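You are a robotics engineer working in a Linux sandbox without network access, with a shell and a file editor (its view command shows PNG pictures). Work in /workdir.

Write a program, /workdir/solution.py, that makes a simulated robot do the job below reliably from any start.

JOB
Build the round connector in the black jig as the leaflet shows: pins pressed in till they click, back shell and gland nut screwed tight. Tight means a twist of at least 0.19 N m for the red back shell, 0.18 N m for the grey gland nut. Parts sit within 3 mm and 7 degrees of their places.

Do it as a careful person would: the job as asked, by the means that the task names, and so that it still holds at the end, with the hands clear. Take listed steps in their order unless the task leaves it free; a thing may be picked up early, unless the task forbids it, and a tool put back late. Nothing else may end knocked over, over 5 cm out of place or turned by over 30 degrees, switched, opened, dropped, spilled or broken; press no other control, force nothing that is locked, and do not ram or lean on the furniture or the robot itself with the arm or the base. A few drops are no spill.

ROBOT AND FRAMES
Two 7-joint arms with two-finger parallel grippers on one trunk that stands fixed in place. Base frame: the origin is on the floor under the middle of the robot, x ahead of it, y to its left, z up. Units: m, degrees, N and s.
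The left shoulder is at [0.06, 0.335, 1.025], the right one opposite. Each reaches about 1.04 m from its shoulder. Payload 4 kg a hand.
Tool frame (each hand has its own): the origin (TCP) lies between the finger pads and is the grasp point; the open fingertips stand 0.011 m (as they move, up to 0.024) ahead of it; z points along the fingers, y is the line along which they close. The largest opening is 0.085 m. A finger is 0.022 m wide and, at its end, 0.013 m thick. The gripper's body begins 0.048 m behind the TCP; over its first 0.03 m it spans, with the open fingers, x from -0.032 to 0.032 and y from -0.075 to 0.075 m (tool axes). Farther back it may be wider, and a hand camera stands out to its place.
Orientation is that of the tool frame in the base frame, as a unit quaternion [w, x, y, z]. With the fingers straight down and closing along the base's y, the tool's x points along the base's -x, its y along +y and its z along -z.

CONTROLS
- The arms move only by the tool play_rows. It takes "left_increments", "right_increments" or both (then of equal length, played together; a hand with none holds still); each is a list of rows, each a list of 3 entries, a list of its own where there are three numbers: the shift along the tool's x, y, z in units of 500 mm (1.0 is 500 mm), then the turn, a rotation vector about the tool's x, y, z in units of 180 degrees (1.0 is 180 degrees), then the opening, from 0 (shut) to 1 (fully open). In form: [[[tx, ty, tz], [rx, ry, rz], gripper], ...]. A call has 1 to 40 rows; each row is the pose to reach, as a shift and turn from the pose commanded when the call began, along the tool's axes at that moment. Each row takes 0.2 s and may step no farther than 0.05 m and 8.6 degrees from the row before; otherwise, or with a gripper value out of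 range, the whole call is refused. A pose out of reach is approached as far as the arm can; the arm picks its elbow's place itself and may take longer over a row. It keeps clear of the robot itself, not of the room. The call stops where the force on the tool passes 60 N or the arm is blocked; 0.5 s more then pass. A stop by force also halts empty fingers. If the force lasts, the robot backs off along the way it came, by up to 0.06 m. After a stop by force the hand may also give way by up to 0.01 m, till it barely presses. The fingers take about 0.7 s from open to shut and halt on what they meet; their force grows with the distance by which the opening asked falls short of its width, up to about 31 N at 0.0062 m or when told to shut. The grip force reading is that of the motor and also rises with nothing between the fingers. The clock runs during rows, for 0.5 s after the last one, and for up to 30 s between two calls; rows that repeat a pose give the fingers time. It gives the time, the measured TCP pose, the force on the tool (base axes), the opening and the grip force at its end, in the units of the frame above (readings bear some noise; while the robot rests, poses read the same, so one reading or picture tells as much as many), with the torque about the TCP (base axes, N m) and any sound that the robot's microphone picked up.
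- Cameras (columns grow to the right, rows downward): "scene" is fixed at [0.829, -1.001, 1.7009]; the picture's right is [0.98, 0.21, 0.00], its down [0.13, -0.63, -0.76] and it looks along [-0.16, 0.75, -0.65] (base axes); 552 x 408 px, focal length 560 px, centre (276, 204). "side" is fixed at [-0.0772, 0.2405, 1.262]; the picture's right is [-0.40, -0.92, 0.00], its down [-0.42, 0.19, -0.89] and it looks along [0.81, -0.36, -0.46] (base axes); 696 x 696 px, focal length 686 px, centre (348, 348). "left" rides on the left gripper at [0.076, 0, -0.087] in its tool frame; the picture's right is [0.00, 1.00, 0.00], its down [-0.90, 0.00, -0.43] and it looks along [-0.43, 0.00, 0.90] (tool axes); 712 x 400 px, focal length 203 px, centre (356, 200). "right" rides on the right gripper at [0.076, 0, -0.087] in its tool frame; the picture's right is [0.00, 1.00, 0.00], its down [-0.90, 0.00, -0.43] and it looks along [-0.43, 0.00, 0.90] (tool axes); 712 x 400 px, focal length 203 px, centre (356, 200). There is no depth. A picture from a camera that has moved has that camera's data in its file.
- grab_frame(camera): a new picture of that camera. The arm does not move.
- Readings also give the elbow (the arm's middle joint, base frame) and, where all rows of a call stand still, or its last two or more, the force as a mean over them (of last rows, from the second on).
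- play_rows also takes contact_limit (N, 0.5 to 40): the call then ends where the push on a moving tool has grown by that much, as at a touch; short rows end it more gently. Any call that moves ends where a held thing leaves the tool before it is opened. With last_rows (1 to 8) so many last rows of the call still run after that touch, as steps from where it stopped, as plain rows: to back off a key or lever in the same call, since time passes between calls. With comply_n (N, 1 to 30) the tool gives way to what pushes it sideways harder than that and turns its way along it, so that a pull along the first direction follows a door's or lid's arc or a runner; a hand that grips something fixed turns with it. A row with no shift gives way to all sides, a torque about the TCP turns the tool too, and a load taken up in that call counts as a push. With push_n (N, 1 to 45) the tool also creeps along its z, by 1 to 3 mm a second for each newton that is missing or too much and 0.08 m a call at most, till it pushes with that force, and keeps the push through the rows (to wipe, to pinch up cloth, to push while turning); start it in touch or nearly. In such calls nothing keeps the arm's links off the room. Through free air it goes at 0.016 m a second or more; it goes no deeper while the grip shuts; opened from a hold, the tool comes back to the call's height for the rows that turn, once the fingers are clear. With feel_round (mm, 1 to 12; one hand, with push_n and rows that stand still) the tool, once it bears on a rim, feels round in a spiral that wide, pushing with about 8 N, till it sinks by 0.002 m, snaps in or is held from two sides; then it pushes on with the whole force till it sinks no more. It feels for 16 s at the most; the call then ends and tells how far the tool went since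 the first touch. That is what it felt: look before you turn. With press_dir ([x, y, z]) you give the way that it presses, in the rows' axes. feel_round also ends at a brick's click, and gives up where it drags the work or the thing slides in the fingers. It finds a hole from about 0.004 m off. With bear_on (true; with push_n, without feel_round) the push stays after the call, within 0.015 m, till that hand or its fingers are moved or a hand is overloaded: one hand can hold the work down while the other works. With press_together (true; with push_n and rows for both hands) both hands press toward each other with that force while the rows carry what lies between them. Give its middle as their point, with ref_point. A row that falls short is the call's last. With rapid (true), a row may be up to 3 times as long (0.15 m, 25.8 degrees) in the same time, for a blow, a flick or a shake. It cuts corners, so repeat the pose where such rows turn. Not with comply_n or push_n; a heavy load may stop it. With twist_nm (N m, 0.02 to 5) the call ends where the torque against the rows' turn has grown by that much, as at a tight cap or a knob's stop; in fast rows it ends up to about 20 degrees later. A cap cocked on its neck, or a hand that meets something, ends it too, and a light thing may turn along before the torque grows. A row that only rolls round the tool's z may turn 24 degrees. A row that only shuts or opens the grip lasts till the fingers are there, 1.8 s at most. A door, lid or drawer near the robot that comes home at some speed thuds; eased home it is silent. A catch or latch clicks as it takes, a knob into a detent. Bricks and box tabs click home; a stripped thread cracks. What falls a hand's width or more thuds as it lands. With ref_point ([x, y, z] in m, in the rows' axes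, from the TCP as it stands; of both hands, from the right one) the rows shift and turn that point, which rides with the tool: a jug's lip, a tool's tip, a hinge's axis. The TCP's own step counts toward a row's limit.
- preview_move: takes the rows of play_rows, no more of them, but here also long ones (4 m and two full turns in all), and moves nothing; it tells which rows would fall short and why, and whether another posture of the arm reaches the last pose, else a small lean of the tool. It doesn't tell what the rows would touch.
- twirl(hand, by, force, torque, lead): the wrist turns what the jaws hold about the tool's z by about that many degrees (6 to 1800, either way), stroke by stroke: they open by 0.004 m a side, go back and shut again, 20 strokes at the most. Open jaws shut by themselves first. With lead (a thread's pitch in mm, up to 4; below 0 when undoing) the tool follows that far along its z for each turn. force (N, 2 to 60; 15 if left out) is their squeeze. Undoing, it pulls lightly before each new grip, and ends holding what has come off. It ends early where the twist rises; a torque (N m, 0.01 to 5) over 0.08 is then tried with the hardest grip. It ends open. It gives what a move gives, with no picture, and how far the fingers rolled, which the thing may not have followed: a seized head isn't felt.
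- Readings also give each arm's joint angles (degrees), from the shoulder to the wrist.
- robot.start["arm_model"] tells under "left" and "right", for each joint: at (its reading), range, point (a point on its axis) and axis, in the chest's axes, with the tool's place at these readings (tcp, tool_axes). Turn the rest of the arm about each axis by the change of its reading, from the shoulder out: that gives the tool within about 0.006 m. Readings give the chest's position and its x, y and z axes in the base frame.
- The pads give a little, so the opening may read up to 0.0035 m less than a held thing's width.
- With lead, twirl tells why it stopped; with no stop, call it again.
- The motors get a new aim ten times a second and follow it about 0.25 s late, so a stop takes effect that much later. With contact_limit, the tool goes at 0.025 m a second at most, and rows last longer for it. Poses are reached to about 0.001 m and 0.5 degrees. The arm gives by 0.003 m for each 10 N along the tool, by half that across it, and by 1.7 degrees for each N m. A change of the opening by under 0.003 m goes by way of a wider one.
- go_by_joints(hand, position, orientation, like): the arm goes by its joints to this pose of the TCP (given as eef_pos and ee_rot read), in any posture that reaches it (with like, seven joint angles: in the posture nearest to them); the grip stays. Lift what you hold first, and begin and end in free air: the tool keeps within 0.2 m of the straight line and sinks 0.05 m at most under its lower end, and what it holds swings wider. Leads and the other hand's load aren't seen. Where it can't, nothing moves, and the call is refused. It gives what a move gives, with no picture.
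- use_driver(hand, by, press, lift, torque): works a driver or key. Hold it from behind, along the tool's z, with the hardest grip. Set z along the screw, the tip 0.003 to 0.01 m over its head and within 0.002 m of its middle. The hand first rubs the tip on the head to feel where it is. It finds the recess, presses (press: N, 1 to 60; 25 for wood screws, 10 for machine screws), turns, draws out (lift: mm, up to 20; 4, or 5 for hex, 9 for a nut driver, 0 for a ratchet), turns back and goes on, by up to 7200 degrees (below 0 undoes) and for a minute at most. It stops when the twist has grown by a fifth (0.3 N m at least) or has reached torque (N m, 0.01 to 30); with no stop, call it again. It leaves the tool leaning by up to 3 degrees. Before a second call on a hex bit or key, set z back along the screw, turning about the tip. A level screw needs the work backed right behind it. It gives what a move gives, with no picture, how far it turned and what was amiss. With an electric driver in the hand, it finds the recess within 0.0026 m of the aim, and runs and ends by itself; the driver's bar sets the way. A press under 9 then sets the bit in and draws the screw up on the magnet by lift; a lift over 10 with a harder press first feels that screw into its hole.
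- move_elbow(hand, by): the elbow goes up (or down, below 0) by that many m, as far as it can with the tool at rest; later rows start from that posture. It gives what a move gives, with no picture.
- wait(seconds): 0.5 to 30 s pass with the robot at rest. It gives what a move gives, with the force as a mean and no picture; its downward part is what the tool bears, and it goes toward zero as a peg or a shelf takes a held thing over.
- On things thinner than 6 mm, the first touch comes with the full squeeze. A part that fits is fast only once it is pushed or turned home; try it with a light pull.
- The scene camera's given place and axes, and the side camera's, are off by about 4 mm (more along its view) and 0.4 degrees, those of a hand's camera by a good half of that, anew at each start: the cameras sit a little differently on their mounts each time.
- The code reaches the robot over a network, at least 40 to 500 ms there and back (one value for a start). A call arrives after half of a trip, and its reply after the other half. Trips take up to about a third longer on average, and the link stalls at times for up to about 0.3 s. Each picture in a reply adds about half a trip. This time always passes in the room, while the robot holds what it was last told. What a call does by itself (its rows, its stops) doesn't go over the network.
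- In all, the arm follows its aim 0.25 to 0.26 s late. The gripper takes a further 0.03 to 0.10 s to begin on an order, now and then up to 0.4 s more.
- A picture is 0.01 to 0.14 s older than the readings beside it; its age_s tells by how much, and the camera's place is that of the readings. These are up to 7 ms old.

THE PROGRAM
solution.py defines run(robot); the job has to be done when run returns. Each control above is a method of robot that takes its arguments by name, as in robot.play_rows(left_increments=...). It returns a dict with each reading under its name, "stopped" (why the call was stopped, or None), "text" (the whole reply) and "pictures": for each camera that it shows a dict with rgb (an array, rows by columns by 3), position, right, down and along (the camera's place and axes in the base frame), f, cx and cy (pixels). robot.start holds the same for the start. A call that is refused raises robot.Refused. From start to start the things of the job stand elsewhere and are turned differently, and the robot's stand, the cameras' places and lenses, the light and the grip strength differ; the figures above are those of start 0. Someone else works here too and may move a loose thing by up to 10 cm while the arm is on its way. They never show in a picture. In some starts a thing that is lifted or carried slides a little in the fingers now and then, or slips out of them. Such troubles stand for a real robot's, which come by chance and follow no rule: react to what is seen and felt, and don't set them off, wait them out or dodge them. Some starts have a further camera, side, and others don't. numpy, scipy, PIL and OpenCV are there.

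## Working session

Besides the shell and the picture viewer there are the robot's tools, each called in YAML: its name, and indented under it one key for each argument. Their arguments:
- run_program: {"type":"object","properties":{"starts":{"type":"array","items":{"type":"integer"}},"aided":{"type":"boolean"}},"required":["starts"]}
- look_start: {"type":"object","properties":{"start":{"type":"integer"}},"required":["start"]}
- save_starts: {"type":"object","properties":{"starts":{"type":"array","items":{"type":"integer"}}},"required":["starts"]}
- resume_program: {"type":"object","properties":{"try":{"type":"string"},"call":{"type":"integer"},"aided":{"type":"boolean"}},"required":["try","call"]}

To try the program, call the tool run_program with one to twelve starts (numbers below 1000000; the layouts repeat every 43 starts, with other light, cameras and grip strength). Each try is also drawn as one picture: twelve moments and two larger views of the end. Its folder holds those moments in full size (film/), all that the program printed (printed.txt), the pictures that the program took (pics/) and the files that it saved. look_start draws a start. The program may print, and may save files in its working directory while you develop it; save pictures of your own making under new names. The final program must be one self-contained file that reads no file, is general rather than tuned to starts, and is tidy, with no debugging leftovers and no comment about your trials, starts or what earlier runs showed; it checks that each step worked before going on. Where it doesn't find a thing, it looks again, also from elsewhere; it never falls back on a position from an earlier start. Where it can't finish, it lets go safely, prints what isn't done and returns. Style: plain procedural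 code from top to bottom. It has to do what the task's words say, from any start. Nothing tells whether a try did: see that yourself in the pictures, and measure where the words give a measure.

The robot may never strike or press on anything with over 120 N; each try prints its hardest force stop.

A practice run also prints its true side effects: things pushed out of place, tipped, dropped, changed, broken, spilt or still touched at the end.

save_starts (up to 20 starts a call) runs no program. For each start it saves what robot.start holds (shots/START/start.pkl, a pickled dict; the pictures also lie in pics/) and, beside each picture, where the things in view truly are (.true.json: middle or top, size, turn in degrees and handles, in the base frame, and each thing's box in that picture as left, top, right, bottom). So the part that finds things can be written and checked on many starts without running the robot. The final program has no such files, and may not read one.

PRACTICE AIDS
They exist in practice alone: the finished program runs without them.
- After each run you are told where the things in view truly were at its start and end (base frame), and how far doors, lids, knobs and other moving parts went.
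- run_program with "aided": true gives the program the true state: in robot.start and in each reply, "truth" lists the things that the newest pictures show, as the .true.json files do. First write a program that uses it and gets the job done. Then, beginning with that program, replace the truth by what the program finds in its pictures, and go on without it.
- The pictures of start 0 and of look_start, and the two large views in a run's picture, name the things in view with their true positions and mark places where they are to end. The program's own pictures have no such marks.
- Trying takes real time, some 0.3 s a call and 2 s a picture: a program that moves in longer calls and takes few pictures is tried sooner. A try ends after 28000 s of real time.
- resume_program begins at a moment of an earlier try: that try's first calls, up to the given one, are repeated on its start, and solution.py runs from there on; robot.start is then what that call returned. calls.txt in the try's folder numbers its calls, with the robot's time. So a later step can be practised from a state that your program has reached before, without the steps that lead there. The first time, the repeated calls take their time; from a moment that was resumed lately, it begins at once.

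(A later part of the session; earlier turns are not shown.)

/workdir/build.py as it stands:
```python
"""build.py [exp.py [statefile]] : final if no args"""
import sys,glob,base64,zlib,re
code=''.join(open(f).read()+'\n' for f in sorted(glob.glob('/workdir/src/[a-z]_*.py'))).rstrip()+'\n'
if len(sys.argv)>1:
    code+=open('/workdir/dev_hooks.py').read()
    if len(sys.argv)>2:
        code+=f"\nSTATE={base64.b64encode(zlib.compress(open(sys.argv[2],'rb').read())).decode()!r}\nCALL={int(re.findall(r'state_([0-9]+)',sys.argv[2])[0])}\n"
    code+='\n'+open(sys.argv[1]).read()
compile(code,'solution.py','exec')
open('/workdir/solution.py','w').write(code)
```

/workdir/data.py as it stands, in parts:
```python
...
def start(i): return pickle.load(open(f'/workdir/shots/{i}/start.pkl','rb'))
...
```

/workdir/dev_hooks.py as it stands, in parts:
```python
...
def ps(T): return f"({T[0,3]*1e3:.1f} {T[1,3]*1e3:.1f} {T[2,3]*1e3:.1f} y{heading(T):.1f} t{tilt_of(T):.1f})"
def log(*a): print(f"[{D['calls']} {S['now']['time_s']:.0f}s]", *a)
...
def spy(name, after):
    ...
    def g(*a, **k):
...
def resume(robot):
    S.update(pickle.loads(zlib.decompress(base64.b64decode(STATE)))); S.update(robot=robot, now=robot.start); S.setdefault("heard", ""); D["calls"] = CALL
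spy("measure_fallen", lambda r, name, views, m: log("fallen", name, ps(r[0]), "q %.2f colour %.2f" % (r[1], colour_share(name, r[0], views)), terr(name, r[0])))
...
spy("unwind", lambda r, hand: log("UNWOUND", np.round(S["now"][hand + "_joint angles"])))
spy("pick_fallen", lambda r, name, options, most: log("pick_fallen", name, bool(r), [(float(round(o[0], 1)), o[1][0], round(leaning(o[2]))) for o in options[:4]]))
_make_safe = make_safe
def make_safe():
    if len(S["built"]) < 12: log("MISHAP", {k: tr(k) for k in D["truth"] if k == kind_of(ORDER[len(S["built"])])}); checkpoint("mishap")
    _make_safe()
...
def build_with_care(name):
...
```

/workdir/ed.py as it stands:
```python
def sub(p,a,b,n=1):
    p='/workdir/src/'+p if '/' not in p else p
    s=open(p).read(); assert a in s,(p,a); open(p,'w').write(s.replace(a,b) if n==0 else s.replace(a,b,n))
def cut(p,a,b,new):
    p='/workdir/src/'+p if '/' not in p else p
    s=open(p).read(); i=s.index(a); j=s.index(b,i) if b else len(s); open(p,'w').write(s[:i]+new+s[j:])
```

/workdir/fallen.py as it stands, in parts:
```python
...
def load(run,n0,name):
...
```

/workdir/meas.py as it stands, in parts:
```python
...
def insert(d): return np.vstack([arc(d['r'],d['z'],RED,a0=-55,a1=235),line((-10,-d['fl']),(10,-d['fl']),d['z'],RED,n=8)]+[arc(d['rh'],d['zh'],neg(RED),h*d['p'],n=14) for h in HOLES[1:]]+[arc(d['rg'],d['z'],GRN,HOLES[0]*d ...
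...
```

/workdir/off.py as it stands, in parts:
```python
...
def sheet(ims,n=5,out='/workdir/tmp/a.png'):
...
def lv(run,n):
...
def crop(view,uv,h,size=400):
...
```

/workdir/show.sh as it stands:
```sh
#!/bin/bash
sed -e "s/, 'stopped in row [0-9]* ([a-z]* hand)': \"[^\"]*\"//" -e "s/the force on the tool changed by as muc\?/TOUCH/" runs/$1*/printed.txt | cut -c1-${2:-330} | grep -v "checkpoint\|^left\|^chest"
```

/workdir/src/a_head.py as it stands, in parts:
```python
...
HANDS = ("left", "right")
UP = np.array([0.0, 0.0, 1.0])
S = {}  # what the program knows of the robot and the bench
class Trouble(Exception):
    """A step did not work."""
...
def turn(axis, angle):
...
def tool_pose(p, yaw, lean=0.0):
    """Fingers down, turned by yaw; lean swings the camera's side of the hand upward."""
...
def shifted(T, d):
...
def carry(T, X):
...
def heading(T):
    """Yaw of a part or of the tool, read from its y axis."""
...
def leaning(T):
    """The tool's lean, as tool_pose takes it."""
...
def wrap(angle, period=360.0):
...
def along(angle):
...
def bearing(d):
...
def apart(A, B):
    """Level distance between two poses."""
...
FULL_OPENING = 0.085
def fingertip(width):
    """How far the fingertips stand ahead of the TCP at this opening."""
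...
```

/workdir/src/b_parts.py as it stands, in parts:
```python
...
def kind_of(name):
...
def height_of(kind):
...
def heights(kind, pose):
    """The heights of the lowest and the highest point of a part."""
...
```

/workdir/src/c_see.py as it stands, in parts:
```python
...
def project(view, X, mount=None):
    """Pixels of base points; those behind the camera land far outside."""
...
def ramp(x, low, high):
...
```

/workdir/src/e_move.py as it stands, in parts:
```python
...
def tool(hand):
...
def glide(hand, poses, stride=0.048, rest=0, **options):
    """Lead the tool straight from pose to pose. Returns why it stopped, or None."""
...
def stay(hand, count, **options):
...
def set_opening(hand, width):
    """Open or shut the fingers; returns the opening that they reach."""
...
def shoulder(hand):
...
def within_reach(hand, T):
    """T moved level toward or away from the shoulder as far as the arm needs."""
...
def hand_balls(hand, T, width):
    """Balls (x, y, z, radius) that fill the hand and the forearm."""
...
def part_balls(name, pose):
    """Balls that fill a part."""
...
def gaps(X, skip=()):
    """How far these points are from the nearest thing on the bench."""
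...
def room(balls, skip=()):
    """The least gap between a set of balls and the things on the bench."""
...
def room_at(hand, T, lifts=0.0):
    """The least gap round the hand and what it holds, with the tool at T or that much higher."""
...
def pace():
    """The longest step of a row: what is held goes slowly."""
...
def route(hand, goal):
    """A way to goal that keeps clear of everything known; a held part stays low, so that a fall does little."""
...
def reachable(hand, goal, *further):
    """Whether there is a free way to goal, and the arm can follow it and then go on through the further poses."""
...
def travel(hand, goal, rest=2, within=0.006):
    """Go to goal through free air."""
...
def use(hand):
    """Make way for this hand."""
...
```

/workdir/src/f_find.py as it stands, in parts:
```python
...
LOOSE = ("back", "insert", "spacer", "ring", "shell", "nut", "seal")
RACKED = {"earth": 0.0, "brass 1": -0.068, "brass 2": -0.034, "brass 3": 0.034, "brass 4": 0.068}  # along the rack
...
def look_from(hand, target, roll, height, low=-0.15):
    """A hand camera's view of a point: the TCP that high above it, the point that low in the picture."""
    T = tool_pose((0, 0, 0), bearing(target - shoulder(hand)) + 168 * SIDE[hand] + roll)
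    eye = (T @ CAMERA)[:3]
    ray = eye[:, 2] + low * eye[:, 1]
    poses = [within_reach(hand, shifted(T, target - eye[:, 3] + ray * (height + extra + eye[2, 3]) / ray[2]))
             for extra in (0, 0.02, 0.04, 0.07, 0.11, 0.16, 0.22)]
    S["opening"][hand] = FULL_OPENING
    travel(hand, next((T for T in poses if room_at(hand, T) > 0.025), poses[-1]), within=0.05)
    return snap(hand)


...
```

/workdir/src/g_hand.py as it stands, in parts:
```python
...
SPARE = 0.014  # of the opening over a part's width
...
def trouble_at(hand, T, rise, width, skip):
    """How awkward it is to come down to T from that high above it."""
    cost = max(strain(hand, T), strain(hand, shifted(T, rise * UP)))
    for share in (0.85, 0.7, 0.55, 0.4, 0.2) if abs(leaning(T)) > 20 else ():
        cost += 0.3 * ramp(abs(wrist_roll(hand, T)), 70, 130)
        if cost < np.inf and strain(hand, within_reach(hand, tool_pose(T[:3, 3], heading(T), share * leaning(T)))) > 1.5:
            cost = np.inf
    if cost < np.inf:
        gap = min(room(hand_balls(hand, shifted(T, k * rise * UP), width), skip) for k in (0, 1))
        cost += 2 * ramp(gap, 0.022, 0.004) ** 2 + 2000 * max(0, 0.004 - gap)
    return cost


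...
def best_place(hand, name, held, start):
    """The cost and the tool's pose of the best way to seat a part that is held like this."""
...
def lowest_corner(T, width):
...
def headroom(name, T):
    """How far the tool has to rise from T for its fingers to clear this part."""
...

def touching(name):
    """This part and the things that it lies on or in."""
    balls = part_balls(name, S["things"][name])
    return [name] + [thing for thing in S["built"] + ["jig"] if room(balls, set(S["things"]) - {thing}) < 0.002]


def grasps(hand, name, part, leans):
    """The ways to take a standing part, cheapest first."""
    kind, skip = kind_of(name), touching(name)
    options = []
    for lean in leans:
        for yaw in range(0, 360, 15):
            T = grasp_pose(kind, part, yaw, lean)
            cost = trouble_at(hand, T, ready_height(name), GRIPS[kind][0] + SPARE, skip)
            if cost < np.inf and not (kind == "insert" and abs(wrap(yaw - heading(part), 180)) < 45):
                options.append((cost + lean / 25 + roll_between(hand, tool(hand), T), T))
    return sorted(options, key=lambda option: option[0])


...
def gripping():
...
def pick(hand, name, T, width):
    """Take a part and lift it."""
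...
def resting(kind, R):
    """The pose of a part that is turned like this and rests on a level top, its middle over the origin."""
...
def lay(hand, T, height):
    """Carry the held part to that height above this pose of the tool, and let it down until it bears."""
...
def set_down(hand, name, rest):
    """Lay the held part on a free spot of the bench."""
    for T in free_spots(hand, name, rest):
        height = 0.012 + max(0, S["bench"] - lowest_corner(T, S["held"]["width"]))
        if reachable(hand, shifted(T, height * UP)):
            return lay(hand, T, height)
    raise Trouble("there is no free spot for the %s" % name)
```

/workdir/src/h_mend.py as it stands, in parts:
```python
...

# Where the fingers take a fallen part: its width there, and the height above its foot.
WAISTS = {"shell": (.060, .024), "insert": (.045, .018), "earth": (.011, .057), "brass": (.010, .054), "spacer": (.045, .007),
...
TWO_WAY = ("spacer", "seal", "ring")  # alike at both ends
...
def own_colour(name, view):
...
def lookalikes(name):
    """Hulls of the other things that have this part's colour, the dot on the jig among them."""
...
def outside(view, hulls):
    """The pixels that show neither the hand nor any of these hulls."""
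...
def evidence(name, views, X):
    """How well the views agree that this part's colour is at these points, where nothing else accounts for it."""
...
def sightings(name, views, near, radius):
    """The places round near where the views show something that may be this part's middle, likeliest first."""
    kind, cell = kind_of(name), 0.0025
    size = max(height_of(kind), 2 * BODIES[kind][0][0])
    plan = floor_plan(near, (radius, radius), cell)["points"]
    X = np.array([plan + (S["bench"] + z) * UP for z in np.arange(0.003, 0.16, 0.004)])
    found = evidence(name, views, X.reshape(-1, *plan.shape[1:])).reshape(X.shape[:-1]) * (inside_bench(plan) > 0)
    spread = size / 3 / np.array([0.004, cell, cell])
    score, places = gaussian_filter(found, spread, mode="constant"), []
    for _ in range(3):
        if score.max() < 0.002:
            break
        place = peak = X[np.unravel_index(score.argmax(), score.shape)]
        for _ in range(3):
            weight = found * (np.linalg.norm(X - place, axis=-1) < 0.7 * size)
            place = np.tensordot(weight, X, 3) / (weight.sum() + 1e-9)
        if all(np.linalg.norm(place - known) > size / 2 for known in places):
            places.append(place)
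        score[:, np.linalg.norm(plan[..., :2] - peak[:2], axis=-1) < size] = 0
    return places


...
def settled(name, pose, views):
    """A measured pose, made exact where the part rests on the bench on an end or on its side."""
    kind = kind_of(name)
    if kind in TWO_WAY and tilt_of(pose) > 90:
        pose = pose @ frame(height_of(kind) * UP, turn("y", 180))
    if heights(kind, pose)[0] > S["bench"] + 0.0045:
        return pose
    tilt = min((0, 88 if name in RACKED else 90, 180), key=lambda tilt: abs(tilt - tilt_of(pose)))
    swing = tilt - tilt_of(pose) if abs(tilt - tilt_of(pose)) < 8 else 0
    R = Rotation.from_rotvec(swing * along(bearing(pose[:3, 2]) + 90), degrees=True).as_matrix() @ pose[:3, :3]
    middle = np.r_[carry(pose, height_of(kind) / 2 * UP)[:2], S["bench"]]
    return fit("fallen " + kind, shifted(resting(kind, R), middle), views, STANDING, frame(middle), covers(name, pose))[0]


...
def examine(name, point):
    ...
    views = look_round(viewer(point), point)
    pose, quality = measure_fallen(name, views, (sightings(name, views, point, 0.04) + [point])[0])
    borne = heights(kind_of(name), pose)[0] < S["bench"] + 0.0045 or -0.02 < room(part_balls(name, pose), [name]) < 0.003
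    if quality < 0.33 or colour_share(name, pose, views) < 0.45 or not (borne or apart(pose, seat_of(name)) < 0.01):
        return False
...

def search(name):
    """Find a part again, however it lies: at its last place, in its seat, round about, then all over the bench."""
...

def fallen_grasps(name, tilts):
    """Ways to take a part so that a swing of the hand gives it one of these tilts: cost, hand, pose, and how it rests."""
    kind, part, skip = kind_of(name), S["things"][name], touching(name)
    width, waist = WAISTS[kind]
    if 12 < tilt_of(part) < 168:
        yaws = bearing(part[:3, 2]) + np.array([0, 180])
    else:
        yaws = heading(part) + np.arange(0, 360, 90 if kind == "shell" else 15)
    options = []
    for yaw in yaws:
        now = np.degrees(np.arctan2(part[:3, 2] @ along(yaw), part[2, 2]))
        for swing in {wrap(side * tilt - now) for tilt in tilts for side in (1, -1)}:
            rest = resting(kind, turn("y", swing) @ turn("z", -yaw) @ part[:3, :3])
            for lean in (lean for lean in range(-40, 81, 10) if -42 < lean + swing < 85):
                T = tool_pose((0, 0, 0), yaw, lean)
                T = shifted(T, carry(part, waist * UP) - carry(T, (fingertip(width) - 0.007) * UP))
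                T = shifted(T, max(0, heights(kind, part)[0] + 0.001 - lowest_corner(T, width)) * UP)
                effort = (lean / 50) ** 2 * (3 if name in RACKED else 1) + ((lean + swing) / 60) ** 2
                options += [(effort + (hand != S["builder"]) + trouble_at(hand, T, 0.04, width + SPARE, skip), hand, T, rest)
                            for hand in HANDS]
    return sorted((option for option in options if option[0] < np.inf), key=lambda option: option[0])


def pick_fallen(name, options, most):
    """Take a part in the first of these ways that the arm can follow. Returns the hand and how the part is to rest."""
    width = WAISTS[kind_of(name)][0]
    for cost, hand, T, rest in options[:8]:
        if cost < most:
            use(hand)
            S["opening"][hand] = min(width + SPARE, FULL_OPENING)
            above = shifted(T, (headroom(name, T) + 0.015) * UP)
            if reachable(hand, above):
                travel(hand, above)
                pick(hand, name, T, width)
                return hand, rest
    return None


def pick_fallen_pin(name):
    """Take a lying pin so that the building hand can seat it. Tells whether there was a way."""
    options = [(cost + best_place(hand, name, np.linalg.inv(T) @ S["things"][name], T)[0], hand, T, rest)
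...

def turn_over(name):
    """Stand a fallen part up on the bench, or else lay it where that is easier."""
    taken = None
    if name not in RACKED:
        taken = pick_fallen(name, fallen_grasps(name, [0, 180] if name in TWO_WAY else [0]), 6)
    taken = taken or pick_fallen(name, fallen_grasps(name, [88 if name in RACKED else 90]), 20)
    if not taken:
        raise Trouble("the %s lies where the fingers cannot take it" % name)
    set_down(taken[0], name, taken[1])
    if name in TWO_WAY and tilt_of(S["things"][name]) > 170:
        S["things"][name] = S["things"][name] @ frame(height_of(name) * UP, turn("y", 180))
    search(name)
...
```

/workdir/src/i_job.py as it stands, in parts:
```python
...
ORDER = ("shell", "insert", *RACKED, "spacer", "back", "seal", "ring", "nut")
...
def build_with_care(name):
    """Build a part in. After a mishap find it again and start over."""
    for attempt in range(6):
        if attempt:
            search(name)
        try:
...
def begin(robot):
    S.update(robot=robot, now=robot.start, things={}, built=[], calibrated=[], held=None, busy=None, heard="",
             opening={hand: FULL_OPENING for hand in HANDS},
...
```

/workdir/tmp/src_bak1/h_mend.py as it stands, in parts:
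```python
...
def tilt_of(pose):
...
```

View /workdir/runs/023_start10/film.png

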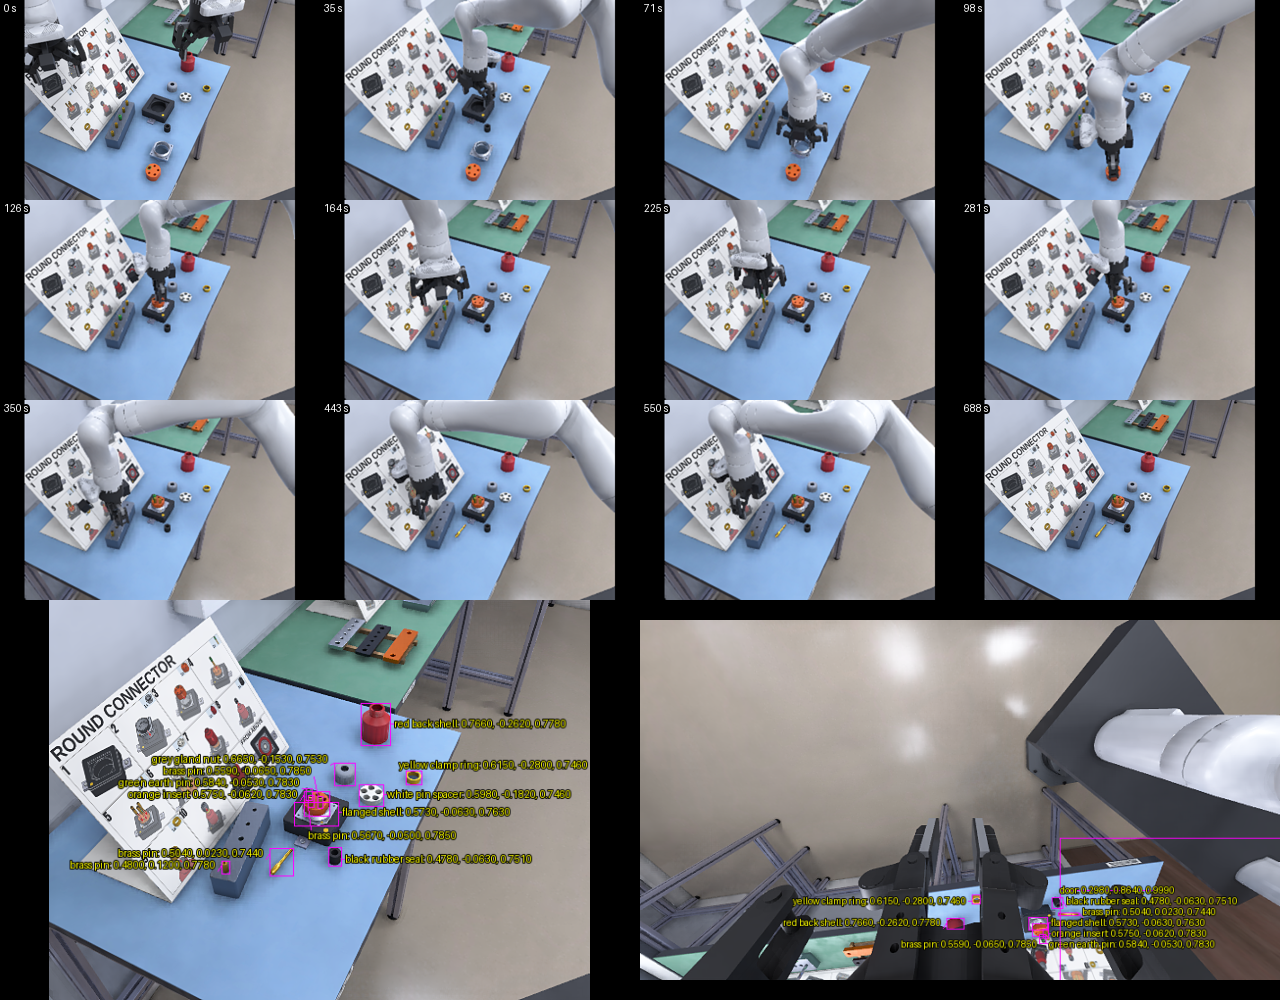

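```bash
cd /workdir; cat > tmp/e2.py <<'E'
import sys; sys.path.insert(0,'/workdir')
from ed import *
cut('h_mend.py','# Where the fingers take a fallen','TWO_WAY','''# Where the fingers can take a fallen part: its width there, and the height above its foot.
WAISTS = {"shell": [(.060, .024)], "insert": [(.045, .018)], "spacer": [(.045, .007)], "back": [(.059, .032)],
          "seal": [(.022, .014)], "ring": [(.030, .007)], "nut": [(.041, .011)],
          "earth": [(.011, .057), (.0075, .030), (.0075, .009)], "brass": [(.010, .054), (.006, .028), (.006, .009)]}
''')
cut('h_mend.py','def fallen_grasps','def turn_over','''def fallen_grasps(name, tilts):
    """Ways to take a part so that a swing of the hand gives it one of these tilts: cost, hand, pose, width and how it rests."""
    kind, part, skip = kind_of(name), S["things"][name], touching(name)
    if 12 < tilt_of(part) < 168:
        yaws = bearing(part[:3, 2]) + np.array([0, 180])
    else:
        yaws = heading(part) + np.arange(0, 360, 90 if kind == "shell" else 15)
    holds = [(yaw, *waist, 0.5 * k) for yaw in yaws for k, waist in enumerate(WAISTS[kind]) if k == 0 or 0 not in tilts]
    if name in RACKED and 0 not in tilts and 80 < tilt_of(part) < 100:
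        holds += [(yaw + 90, height_of(kind), height_of(kind) / 2, 4) for yaw in yaws]
    options = []
    for yaw, width, waist, drawback in holds:
        now = np.degrees(np.arctan2(part[:3, 2] @ along(yaw), part[2, 2]))
        for swing in {wrap(side * tilt - now) for tilt in tilts for side in (1, -1)} if drawback < 4 else [0]:
            rest = resting(kind, turn("y", swing) @ turn("z", -yaw) @ part[:3, :3])
            for lean in (lean for lean in range(-40, 81, 10) if -42 < lean + swing < 85):
                T = tool_pose((0, 0, 0), yaw, lean)
                pad = (-np.clip(lean / 3000, -0.006, 0.006) * (drawback == 4), 0, fingertip(width) - 0.007)
                T = shifted(T, carry(part, waist * UP) - carry(T, np.array(pad)))
                T = shifted(T, max(0, heights(kind, part)[0] + 0.001 - lowest_corner(T, width)) * UP)
                effort = drawback + (lean / 50) ** 2 * (3 if name in RACKED else 1) + ((lean + swing) / 60) ** 2
                options += [(effort + (hand != S["builder"]) + trouble_at(hand, T, 0.04, width + SPARE, skip), hand, T, width, rest)
                            for hand in HANDS]
    return sorted((option for option in options if option[0] < np.inf), key=lambda option: option[0])


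def pick_fallen(hand, name, T, width, *further):
    """Take a part at T if the arm can go there and on through the further poses. Tells whether it could."""
    use(hand)
    S["opening"][hand] = min(width + SPARE, FULL_OPENING)
    above = shifted(T, (headroom(name, T) + 0.015) * UP)
    if not reachable(hand, above, T, *further):
        return False
    S["tried"].append(T)
    travel(hand, above)
    pick(hand, name, T, width)
    return True


def pick_fallen_pin(name):
    """Take a lying pin so that the building hand can seat it. Tells whether there was a way."""
    options = []
    for cost, hand, T, width, _ in fallen_grasps(name, [0]):
        if hand == S["builder"] and cost < 8:
            more, seated = best_place(hand, name, np.linalg.inv(T) @ S["things"][name], T)
            options.append((cost + more, T, width, seated))
    return any(pick_fallen(S["builder"], name, T, width, shifted(T, 0.08 * UP), shifted(seated, 0.06 * UP), seated)
               for cost, T, width, seated in sorted(options, key=lambda option: option[0]) if cost < 8)


''')
cut('h_mend.py','def turn_over','    if name in TWO_WAY and tilt_of(S','''def turn_over(name):
    """Stand a fallen part up on the bench, or else lay it where that is easier."""
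    options = [] if name in RACKED else fallen_grasps(name, [0, 180] if name in TWO_WAY else [0])
    options = [option for option in options[:8] if option[0] < 6] + fallen_grasps(name, [88 if name in RACKED else 90])[:12]
    for cost, hand, T, width, rest in options:
        if cost < 25 and pick_fallen(hand, name, T, width):
            set_down(hand, name, rest)
            break
    else:
        raise Trouble("the %s lies where the fingers cannot take it" % name)
''')
sub('g_hand.py','''        cost += 2 * ramp(gap, 0.022, 0.004) ** 2 + 2000 * max(0, 0.004 - gap)
''','''        cost += 2 * ramp(gap, 0.022, 0.004) ** 2 + 2000 * max(0, 0.004 - gap)
        cost += 2 * sum(apart(T, tried) < 0.015 and T[:3, 0] @ tried[:3, 0] > 0.96 for tried in S["tried"])
''')
sub('g_hand.py','''"""How awkward it is to come down to T from that high above it."""''','''"""How awkward it is to come down to T from that high above it; more so where that was tried before."""''')
sub('g_hand.py','''            return lay(hand, T, height)
''','''            S["tried"].append(T)
            return lay(hand, T, height)
''')
sub('i_job.py','''    for attempt in range(6):
        if attempt:
            search(name)''','''    S["tried"] = []
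    for attempt in range(6):
        if attempt:
            search(name)''')
sub('i_job.py','built=[], calibrated=[],','built=[], calibrated=[], tried=[],')
sub('/workdir/dev_hooks.py','''spy("pick_fallen", lambda r, name, options, most: log("pick_fallen", name, bool(r), [(float(round(o[0], 1)), o[1][0], round(leaning(o[2]))) for o in options[:4]]))''',
'''spy("pick_fallen", lambda r, hand, name, T, w, *f: log("pick_fallen", name, r, hand, "yaw", round(heading(T)), "lean", round(leaning(T)), "w", w, [(round(heading(F)), round(leaning(F))) for F in f[-1:]], np.round(S["now"][hand + "_joint angles"])))
spy("fallen_grasps", lambda r, name, tilts: log("options", name, tilts, [(float(round(o[0], 1)), o[1][0], round(leaning(o[2])), o[3]) for o in r[:4]]))''')
sub('/workdir/dev_hooks.py','S.setdefault("heard", "");','S.setdefault("heard", ""); S.setdefault("tried", []);')
E
python tmp/e2.py; cat > t.py <<'E'
from off import *
for f in ['runs/023_start10/state_0244_mishap.pkl','runs/023_start9/state_0330_mishap.pkl']:
  S.clear(); S.update(pickle.load(open(f,'rb'))); S['tried']=[]
  name=ORDER[len(S['built'])]; part=S['things'][name]; print(name,ps(part))
  for tilts in ([0],[88]):
   t=time.time(); o=fallen_grasps(name,tilts); print(time.time()-t)
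   for cost,hand,T,w,rest in o[:8]:
    b=hand_balls(hand,T,w+SPARE); g=gaps(b[:,:3],touching(name))-b[:,3]; k=g.argmin()
    who=min(S['things'],key=lambda t: gaps(b[k:k+1,:3],set(S['things'])-{t})[0] if t!=name else 9)
    print(round(cost,1),hand,w,round(heading(T)),round(leaning(T)),'gap %.1f'%(g[k]*1e3),who,carry(np.linalg.inv(T),b[k,:3])*1000, round(tilt_of(rest)))
E
python t.py
cat > exp5.py <<'E'
def run(robot):
    resume(robot)
    try:
        name = ORDER[len(S["built"])]
        make_safe(); search(name); build_with_care(name)
    except Exception: traceback.print_exc(file=__import__('sys').stdout)
    pad()
E
python build.py exp5.py runs/023_start9/state_0115_mishap.pkl
```

```text
brass 3 (525.05 -0.67 742.96 yaw 131.2 tilt 88.0)
0.034973859786987305
30.8 right 0.01 -49 -10 gap -9.5 rack [  0.    29.   -27.97] 0
34.6 right 0.01 -49 -20 gap -11.4 rack [  0.    29.   -27.97] 0
40.1 right 0.01 -49 -30 gap -14.0 rack [  0.    29.   -27.97] 0
44.6 right 0.01 -49 -40 gap -16.0 rack [  0.    29.   -27.97] 0
50.7 right 0.01 131 50 gap -17.5 brass 4 [  0.  -48.4 -75. ] 0
0.578378438949585
2.5 right 0.006 -49 10 gap 7.1 rack [  0.    27.   -27.78] 88
2.5 right 0.006 131 -10 gap 7.1 rack [  0.   -27.   -27.78] 88
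2.7 right 0.006 -49 20 gap 9.0 rack [  0.    27.   -27.78] 88
2.8 right 0.006 131 0 gap 5.0 rack [  0.   -27.   -27.78] 88
2.8 right 0.006 -49 0 gap 5.0 rack [  0.    27.   -27.78] 88
2.8 right 0.006 131 -20 gap 7.7 earth [ 82.  -0. -96.] 88
3.1 right 0.006 -49 20 gap 4.2 rack [ -0.    27.   -27.78] 88
3.5 left 0.006 131 -10 gap 7.1 rack [  0.   -27.   -27.78] 88
earth (500.93 154.50 743.56 yaw -119.8 tilt 88.0)
0.028148174285888672
1.8 left 0.011 60 -20 gap 66.0 back [  0.  -48.5 -75. ] 0
1.8 left 0.011 60 -10 gap 75.7 back [  0.  -48.5 -75. ] 0
2.0 left 0.011 60 -30 gap 56.4 back [  0.  -48.5 -75. ] 0
2.6 left 0.011 60 -40 gap 47.4 back [  0.  -48.5 -75. ] 0
0.5492405891418457
0.0 left 0.011 60 0 gap 85.3 back [  0.  -48.5 -75. ] 88
0.0 left 0.011 -120 0 gap 65.6 rack [ 82.   0. -96.] 88
0.1 left 0.011 -120 -10 gap 43.9 rack [ 82.   0. -96.] 88
0.1 left 0.011 60 10 gap 91.3 jig [  0.   -29.5  -28.03] 88
0.1 left 0.011 60 -10 gap 75.7 back [  0.  -48.5 -75. ] 88
0.3 left 0.011 -120 10 gap 75.7 back [  0.   48.5 -75. ] 88
0.5 left 0.0075 -120 0 gap 48.1 brass 3 [ 82.  -0. -96.] 88
0.5 left 0.0075 60 0 gap 82.9 rack [  0.   -27.75 -27.84] 88
```

```bash
cd /workdir; cat > tmp/e3.py <<'E'
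import sys; sys.path.insert(0,'/workdir')
from ed import *
cut('g_hand.py','def touching','def grasps','''def on_bench(name, pose):
    """Whether a part at this pose reaches down to the bench."""
    return heights(kind_of(name), pose)[0] < S["bench"] + 0.0045 and apart(pose, S["things"]["jig"]) > 0.02


def touching(name):
    """This part and the things that it lies on or in."""
    pose = S["things"][name]
    if on_bench(name, pose) or name in RACKED and pose[2, 3] < S["bench"] + 0.01:
        return [name]
    balls = part_balls(name, pose)
    return [name] + [thing for thing in S["built"] + ["jig", "rack"] if room(balls, set(S["things"]) - {thing}) < 0.002]


''')
sub('h_mend.py','''    if heights(kind, pose)[0] > S["bench"] + 0.0045:
        return pose''','''    if not on_bench(name, pose):
        return pose''')
sub('h_mend.py','''borne = heights(kind_of(name), pose)[0] < S["bench"] + 0.0045 or''','''borne = on_bench(name, pose) or''')
E
python tmp/e3.py; python build.py exp5.py runs/023_start9/state_0115_mishap.pkl; sed -n 110,120p runs/023_start9/calls.txt
```

```text
110 225.3 s play_rows
111 225.4 s grab_frame
112 228.6 s play_rows
113 229.9 s play_rows
114 230.7 s play_rows
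115 231.9 s play_rows
116 233.5 s play_rows
117 234.5 s play_rows
118 235.8 s play_rows
119 239.1 s play_rows
120 239.2 s grab_frame
```

resume_program:
  try: "023_start9"
  call: 115
  aided: true

```text
start 9: the program ran to its end; ended at 347 s after 52 calls; force stops 0; side effects: none; picture: runs/024_start9/film.png
truly, at the start (base frame, m): flanged shell middle [0.377, 0.146, 0.759], turned 152.0 degrees; orange insert middle [0.469, 0.059, 0.753], turned -161.0 degrees; white pin spacer middle [0.69, 0.125, 0.746], turned 32.0 degrees; black rubber seal middle [0.804, 0.01, 0.751], turned 125.0 degrees; yellow clamp ring middle [0.828, -0.096, 0.746], turned -130.0 degrees; green earth pin middle [0.559, 0.228, 0.777], turned -34.0 degrees; brass pin middle [0.503, 0.267, 0.778], turned -34.0 degrees; brass pin middle [0.531, 0.247, 0.778], turned -34.0 degrees; brass pin middle [0.587, 0.209, 0.778], turned -34.0 degrees; brass pin middle [0.616, 0.19, 0.778], turned -34.0 degrees; red back shell middle [0.54, -0.04, 0.778], turned 103.0 degrees; grey gland nut middle [0.683, -0.125, 0.753], turned 161.0 degrees; pin rack middle [0.559, 0.228, 0.765], turned -34.0 degrees; door lever middle [0.573, 0.731, 1.021], turned to -0.0 degrees (shut 0.0, open 40.0)
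truly, at the end (base frame, m): flanged shell middle [0.643, 0.007, 0.763], turned -45.0 degrees; orange insert middle [0.511, 0.098, 0.753], turned -46.0 degrees; white pin spacer middle [0.69, 0.125, 0.746], turned 32.0 degrees; black rubber seal middle [0.804, 0.01, 0.751], turned 125.0 degrees; yellow clamp ring middle [0.828, -0.096, 0.746], turned -130.0 degrees; green earth pin middle [0.607, 0.123, 0.773], turned -10.0 degrees; brass pin middle [0.503, 0.267, 0.778], turned -34.0 degrees; brass pin middle [0.531, 0.247, 0.778], turned -34.0 degrees; brass pin middle [0.587, 0.209, 0.778], turned -34.0 degrees; brass pin middle [0.616, 0.19, 0.778], turned -34.0 degrees; red back shell middle [0.497, 0.021, 0.778], turned 102.0 degrees; grey gland nut middle [0.683, -0.125, 0.753], turned 161.0 degrees; door lever middle [0.573, 0.731, 1.021], turned to -0.0 degrees (shut 0.0, open 40.0)
truly, parts that move: door lever turns from 0 (shut) to 40 (open) degrees: -0 at the start, -0 to -0 on the way, -0 at the end; door turns from 0 (shut) to 100 (open) degrees: 0 at the start, 0 to 0 on the way, 0 at the end
(T for T in poses if room_at(hand, T) > 0.025), poses[-1]), within=0.05)
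    ~~~~~~^^^^^^^^^^^^^^^^^^^^^^^^^^^^^^^^^^^^^^^^^^^^^^^^^^^^^^^^^^^^^^^^^^^^^^^^^^^^^^^^^^^^
  File "solution.py", line 874, in travel
    stopped = glide(hand, route(hand, goal), stride=pace() + 0.004, rest=rest)
                          ~~~~~^^^^^^^^^^^^
  File "solution.py", line 833, in route
    raise Trouble("there is no free way for the hand")
<run_path>.Trouble: there is no free way for the hand
======================================================================================================================================================================================================================================================================================================================================================================================================================================================================================================================================================================================================================================================================================================================================================================================================================================================================================================================================================================================================================================================================================================================================================================================================================================================================================================================================================================================================================================================================================================================================================================================================================================================================================================================================================================================================================================================================================================================================================================================================================================================================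========== built 2 t 347.1
```

```bash
cd /workdir; ./show.sh 024 300 | head -50; ls runs/024_start9
```

```text
[115 231s] MISHAP {}
[135 274s] calibrated right (643.5 7.2 739.9 y-44.9 t0.0) [-1.16  1.19 -2.25 -2.53  1.67  0.94] 0.82
Traceback (most recent call last):
  File "solution.py", line 1923, in run
    make_safe(); search(name); build_with_care(name)
                 ~~~~~~^^^^^^
  File "solution.py", line 1873, in g
    r = f(*a, **k)
  File "solution.py", line 1529, in search
    views = [look_from(hand, near, sense * roll, 0.22, 0.0) for roll in (120, 40, -40, -120)]
             ~~~~~~~~~^^^^^^^^^^^^^^^^^^^^^^^^^^^^^^^^^^^^^
  File "solution.py", line 964, in look_from
    travel(hand, next((T for T in poses if room_at(hand, T) > 0.025), poses[-1]), within=0.05)
    ~~~~~~^^^^^^^^^^^^^^^^^^^^^^^^^^^^^^^^^^^^^^^^^^^^^^^^^^^^^^^^^^^^^^^^^^^^^^^^^^^^^^^^^^^^
  File "solution.py", line 874, in travel
    stopped = glide(hand, route(hand, goal), stride=pace() + 0.004, rest=rest)
                          ~~~~~^^^^^^^^^^^^
  File "solution.py", line 833, in route
    raise Trouble("there is no free way for the hand")
<run_path>.Trouble: there is no free way for the hand
============================================================================================================================================================================================================================================================================================================
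calls.txt
film
film.png
pics
printed.txt
solution.py
state_0115_mishap.pkl
v0120.pkl
v0122.pkl
v0124.pkl
v0126.pkl
v0129.pkl
v0131.pkl
v0133.pkl
v0135.pkl
v0137.pkl
v0139.pkl
v0141.pkl
v0143.pkl
v0146.pkl
v0148.pkl
v0150.pkl
v0152.pkl
v0154.pkl
v0156.pkl
v0158.pkl
v0160.pkl
v0162.pkl
v0164.pkl
v0167.pkl
```

View /workdir/runs/024_start9/film.png

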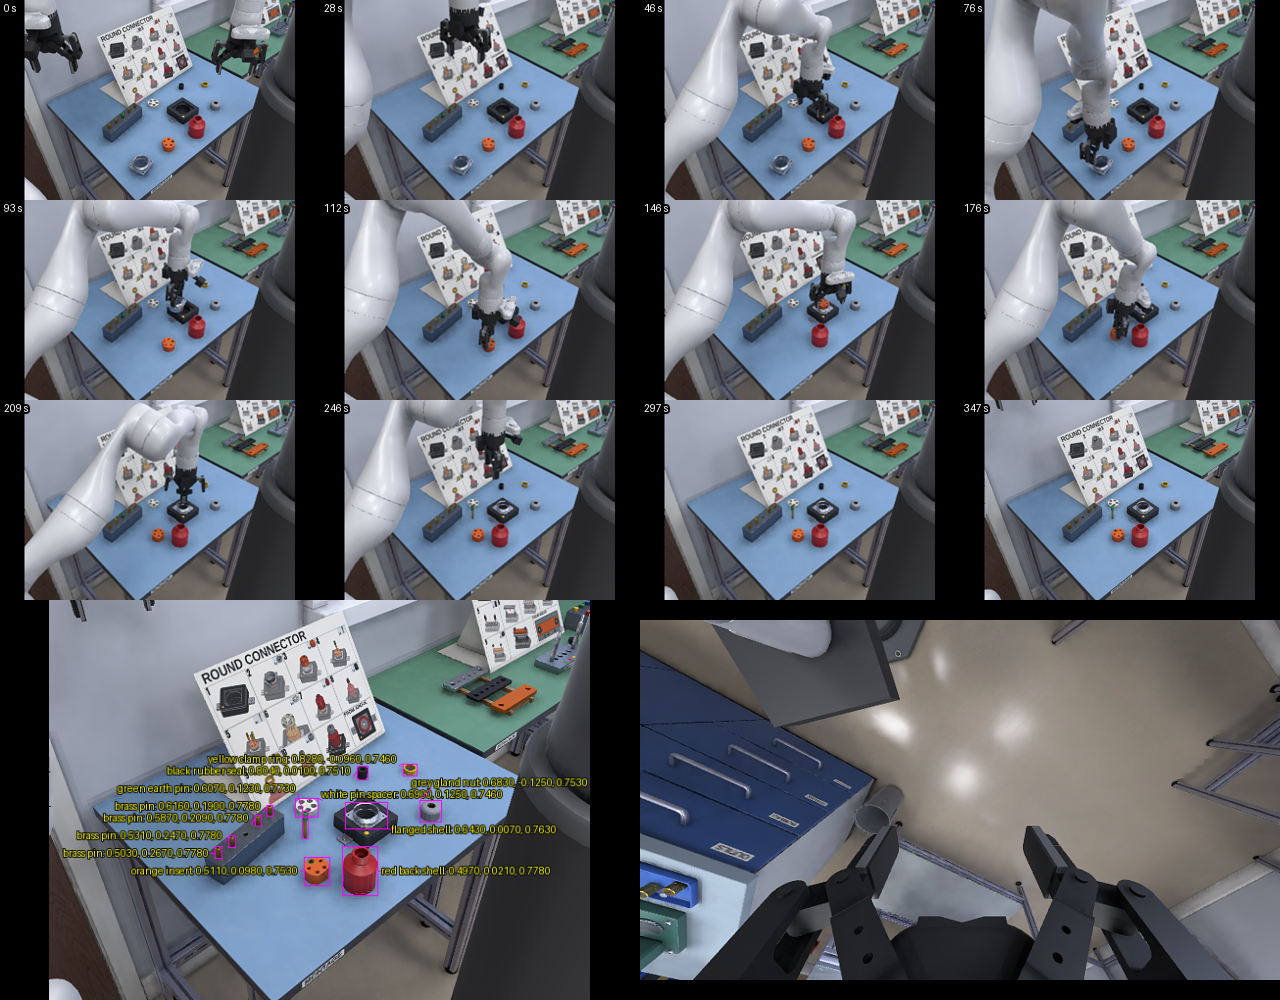

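```bash
cd /workdir; cat > t.py <<'E'
from off import *
vs=[lv(24,n) for n in (120,122,124,126)]
name='earth'; print(ps(S['things'][name]))
print(sightings(name,vs,np.r_[S['things'][name][:2,3],S['bench']],0.28))
P=np.array([.607,.123,.773])
ims=[crop(v,project(v,P),40,300) for v in vs]
for v in vs:
    c=own_colour(name,v); w=dict(v); w['rgb']=np.dstack([c*255,outside(v,lookalikes(name))*100,0*c]); ims.append(crop(w,project(v,P),40,300))
sheet(ims,4)
X=P+np.outer(np.arange(-.03,.031,.004),UP)
print(evidence(name,vs,X[None]))
E
python t.py
```

```text
(605.86 123.78 812.14 yaw 170.1 tilt 0.5)
[]
[[0.   0.   0.   0.   0.   0.   0.   0.   0.   0.   0.   0.13 0.64 0.75 0.04 0.  ]]
```

View /workdir/tmp/a.png

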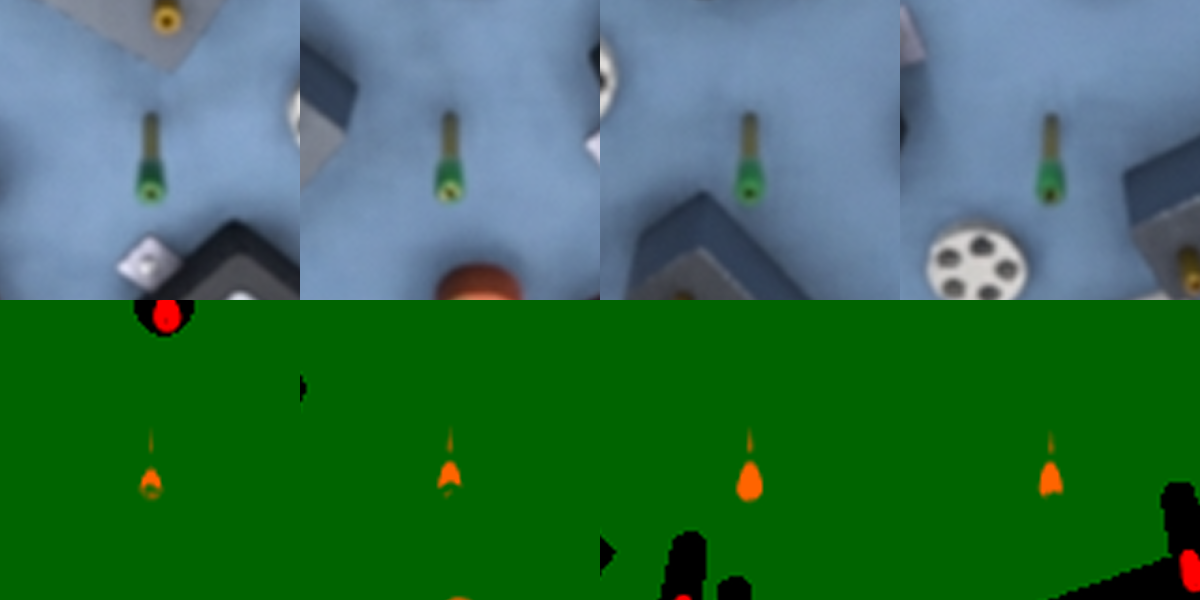

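```bash
cd /workdir; cat fallen.py; cat > t.py <<'E'
from off import *
import re
src=open('src/h_mend.py').read()
src=src.replace("        if score.max() < 0.002:\n","        print('   score %.4f'%score.max(), X[np.unravel_index(score.argmax(), score.shape)]*1000)\n        if score.max() < 0.00005:\n")
exec(src)
def test(run,ns,name):
    vs=[lv(run,n) for n in ns]; print(run,name,[t['centre'] for t in vs[-1]['truth'][kind_of(name)] if t.get('tilt',0)>5 or name=='earth' or name in LOOSE])
    sightings(name,vs,np.r_[S['things'][name][:2,3],S['bench']],0.28)
test(24,(120,122,124,126),'earth')
test('023_start9',(120,122,124,126),'earth')
for n in ('brass 1','ring','nut','seal','spacer','back'): test(24,(120,122,124,126),n)
E
python t.py; ls runs/023_start10 | tr '\n' ' '
```

```text
from off import *
CASES=[('017_start7',35,'earth'),('017_start7',59,'brass 1'),('017_start7',81,'brass 4'),('017_start7',105,'nut'),('017_start3',97,'seal'),
('018_start7',31,'insert'),('021_start7',52,'nut'),('021_start7',96,'back'),('021_start7',123,'back'),('021_start7',170,'ring'),('021_start7',193,'spacer'),('021_start7',222,'seal'),('016_start2',20,'shell')]
def load(run,n0,name):
    ns=[n for n in range(n0+1,n0+9) if glob.glob(f'/workdir/runs/{run}/v{n:04d}.pkl')]
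    views=[lv(run,n) for n in ns]; views=[v for v in views if v['camera'] in HANDS]
    ts=[t for t in views[-1]['truth'][kind_of(name)] if 'centre' in t]
    t=max(ts,key=lambda t:t['tilt']) if name!='brass 4' else min(ts,key=lambda t:np.linalg.norm(np.array(t['centre'])-(.549,.07,.75)))
    return views,t,ns
24 earth [[0.607, 0.123, 0.773]]
   score 0.0009 [608.36 123.78 794.86]
   score 0.0006 [523.36 106.28 766.86]
   score 0.0000 [575.86  66.28 786.86]
023_start9 earth [[0.486, 0.155, 0.745]]
   score 0.0055 [476.09 148.13 746.86]
   score 0.0008 [656.09  18.13 794.86]
   score 0.0004 [526.09 190.63 746.86]
24 brass 1 []
   score 0.0044 [615.12 190.72 802.86]
   score 0.0005 [522.62 105.72 766.86]
   score 0.0001 [650.12 138.22 802.86]
24 ring [[0.828, -0.096, 0.746]]
   score 0.0828 [821.25 -93.75 750.86]
   score 0.0218 [ 843.75 -113.75  746.86]
   score 0.0063 [808.75 -66.25 754.86]
24 nut [[0.683, -0.125, 0.753]]
   score 0.1237 [ 681.25 -123.75  762.86]
   score 0.0165 [ 698.75 -161.25  750.86]
   score 0.0119 [671.25 -83.75 774.86]
24 seal [[0.804, 0.01, 0.751]]
   score 0.3069 [803.75  11.25 754.86]
   score 0.0294 [823.75   1.25 750.86]
   score 0.0202 [803.75 -11.25 750.86]
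24 spacer [[0.69, 0.125, 0.746]]
   score 0.0867 [688.75 126.25 754.86]
   score 0.0040 [733.75 126.25 750.86]
   score 0.0035 [703.75  83.75 750.86]
24 back [[0.497, 0.021, 0.778]]
   score 0.2650 [498.75  21.25 774.86]
   score 0.0119 [436.25 -21.25 766.86]
   score 0.0092 [561.25  63.75 778.86]
calls.txt film film.png pics printed.txt solution.py state_0015_shell.pkl state_0037_insert.pkl state_0063_earth.pkl state_0079_mishap.pkl state_0126_brass1.pkl state_0155_brass2.pkl state_0173_mishap.pkl state_0189_brass3.pkl state_0208_mishap.pkl state_0244_mishap.pkl state_0264_mishap.pkl state_0284_mishap.pkl state_0304_mishap.pkl state_0324_mishap.pkl state_0325_mishap.pkl v0003.pkl v0005.pkl v0007.pkl v0009.pkl v0011.pkl v0017.pkl v0025.pkl v0027.pkl v0037.pkl v0039.pkl v0041.pkl v0047.pkl v0049.pkl v0063.pkl v0065.pkl v0075.pkl v0084.pkl v0086.pkl v0088.pkl v0090.pkl v0092.pkl v0094.pkl v0096.pkl v0098.pkl v0100.pkl v0111.pkl v0113.pkl v0128.pkl v0140.pkl v0142.pkl v0157.pkl v0159.pkl v0169.pkl v0191.pkl v0204.pkl v0219.pkl v0221.pkl v0223.pkl v0225.pkl v0227.pkl v0229.pkl v0231.pkl v0233.pkl v0235.pkl v0237.pkl v0239.pkl v0241.pkl v0247.pkl v0249.pkl v0251.pkl v0253.pkl v0255.pkl v0257.pkl v0259.pkl v0261.pkl v0267.pkl v0269.pkl v0271.pkl v0273.pkl v0275.pkl v0277.pkl v0279.pkl v0281.pkl v0287.pkl v0289.pkl v0291.pkl v0293.pkl v0295.pkl v0297.pkl v0299.pkl v0301.pkl v0307.pkl v0309.pkl v0311.pkl v0313.pkl v0315.pkl v0317.pkl v0319.pkl v0321.pkl 
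```

```bash
cd /workdir; cat > tmp/e4.py <<'E'
import sys; sys.path.insert(0,'/workdir')
from ed import *
sub('h_mend.py','score.max() < 0.002','score.max() < 0.0004')
sub('f_find.py','''    S["opening"][hand] = FULL_OPENING
    travel(hand, next((T for T in poses if room_at(hand, T) > 0.025), poses[-1]), within=0.05)''',
'''    poses += [within_reach(hand, shifted(poses[-1], -back * along(bearing(target - shoulder(hand))))) for back in (0.05, 0.1, 0.2, 0.3)]
    S["opening"][hand] = FULL_OPENING
    travel(hand, max(poses, key=lambda T: min(room_at(hand, T), 0.025)), within=0.05)''')
E
python tmp/e4.py
cat > chaos.py <<'E'
import random
_travel = travel
DROP = {}
def travel(hand, goal, **k):
    h = S["held"]
    if h and DROP.pop(h["name"], 0):
        way = route(hand, goal); n = RNG.randint(1, max(1, len(way) - 3))
        glide(hand, way[:n], stride=pace() + 0.004)
        log("FORCED DROP", h["name"], n, len(way), ps(tool(hand) @ h["pose"]))
        S["opening"][hand] = h["width"] + 0.008; stay(hand, 3); set_opening(hand, 0)
        if not gripping(): raise Trouble("forced drop")
        log("still held")
    _travel(hand, goal, **k)
_run = run
def run(robot):
    global RNG, ORDER
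    RNG = random.Random(str(robot.start["left_eef_pos"]))
    MODE()
    try: _run(robot)
    except Exception: traceback.print_exc(file=__import__('sys').stdout)
    pad()
E
cat chaos.py > chaos_pins.py; cat >> chaos_pins.py <<'E'
def MODE():
    global ORDER
    ORDER = ORDER[:7]
    for name in RACKED: DROP[name] = 1
E
sed -i 's/if len(S\["built"\]) < 12: log("MISHAP"/if len(S["built"]) < len(ORDER): log("MISHAP"/' dev_hooks.py
python build.py chaos_pins.py
```

```text
(no output)
```

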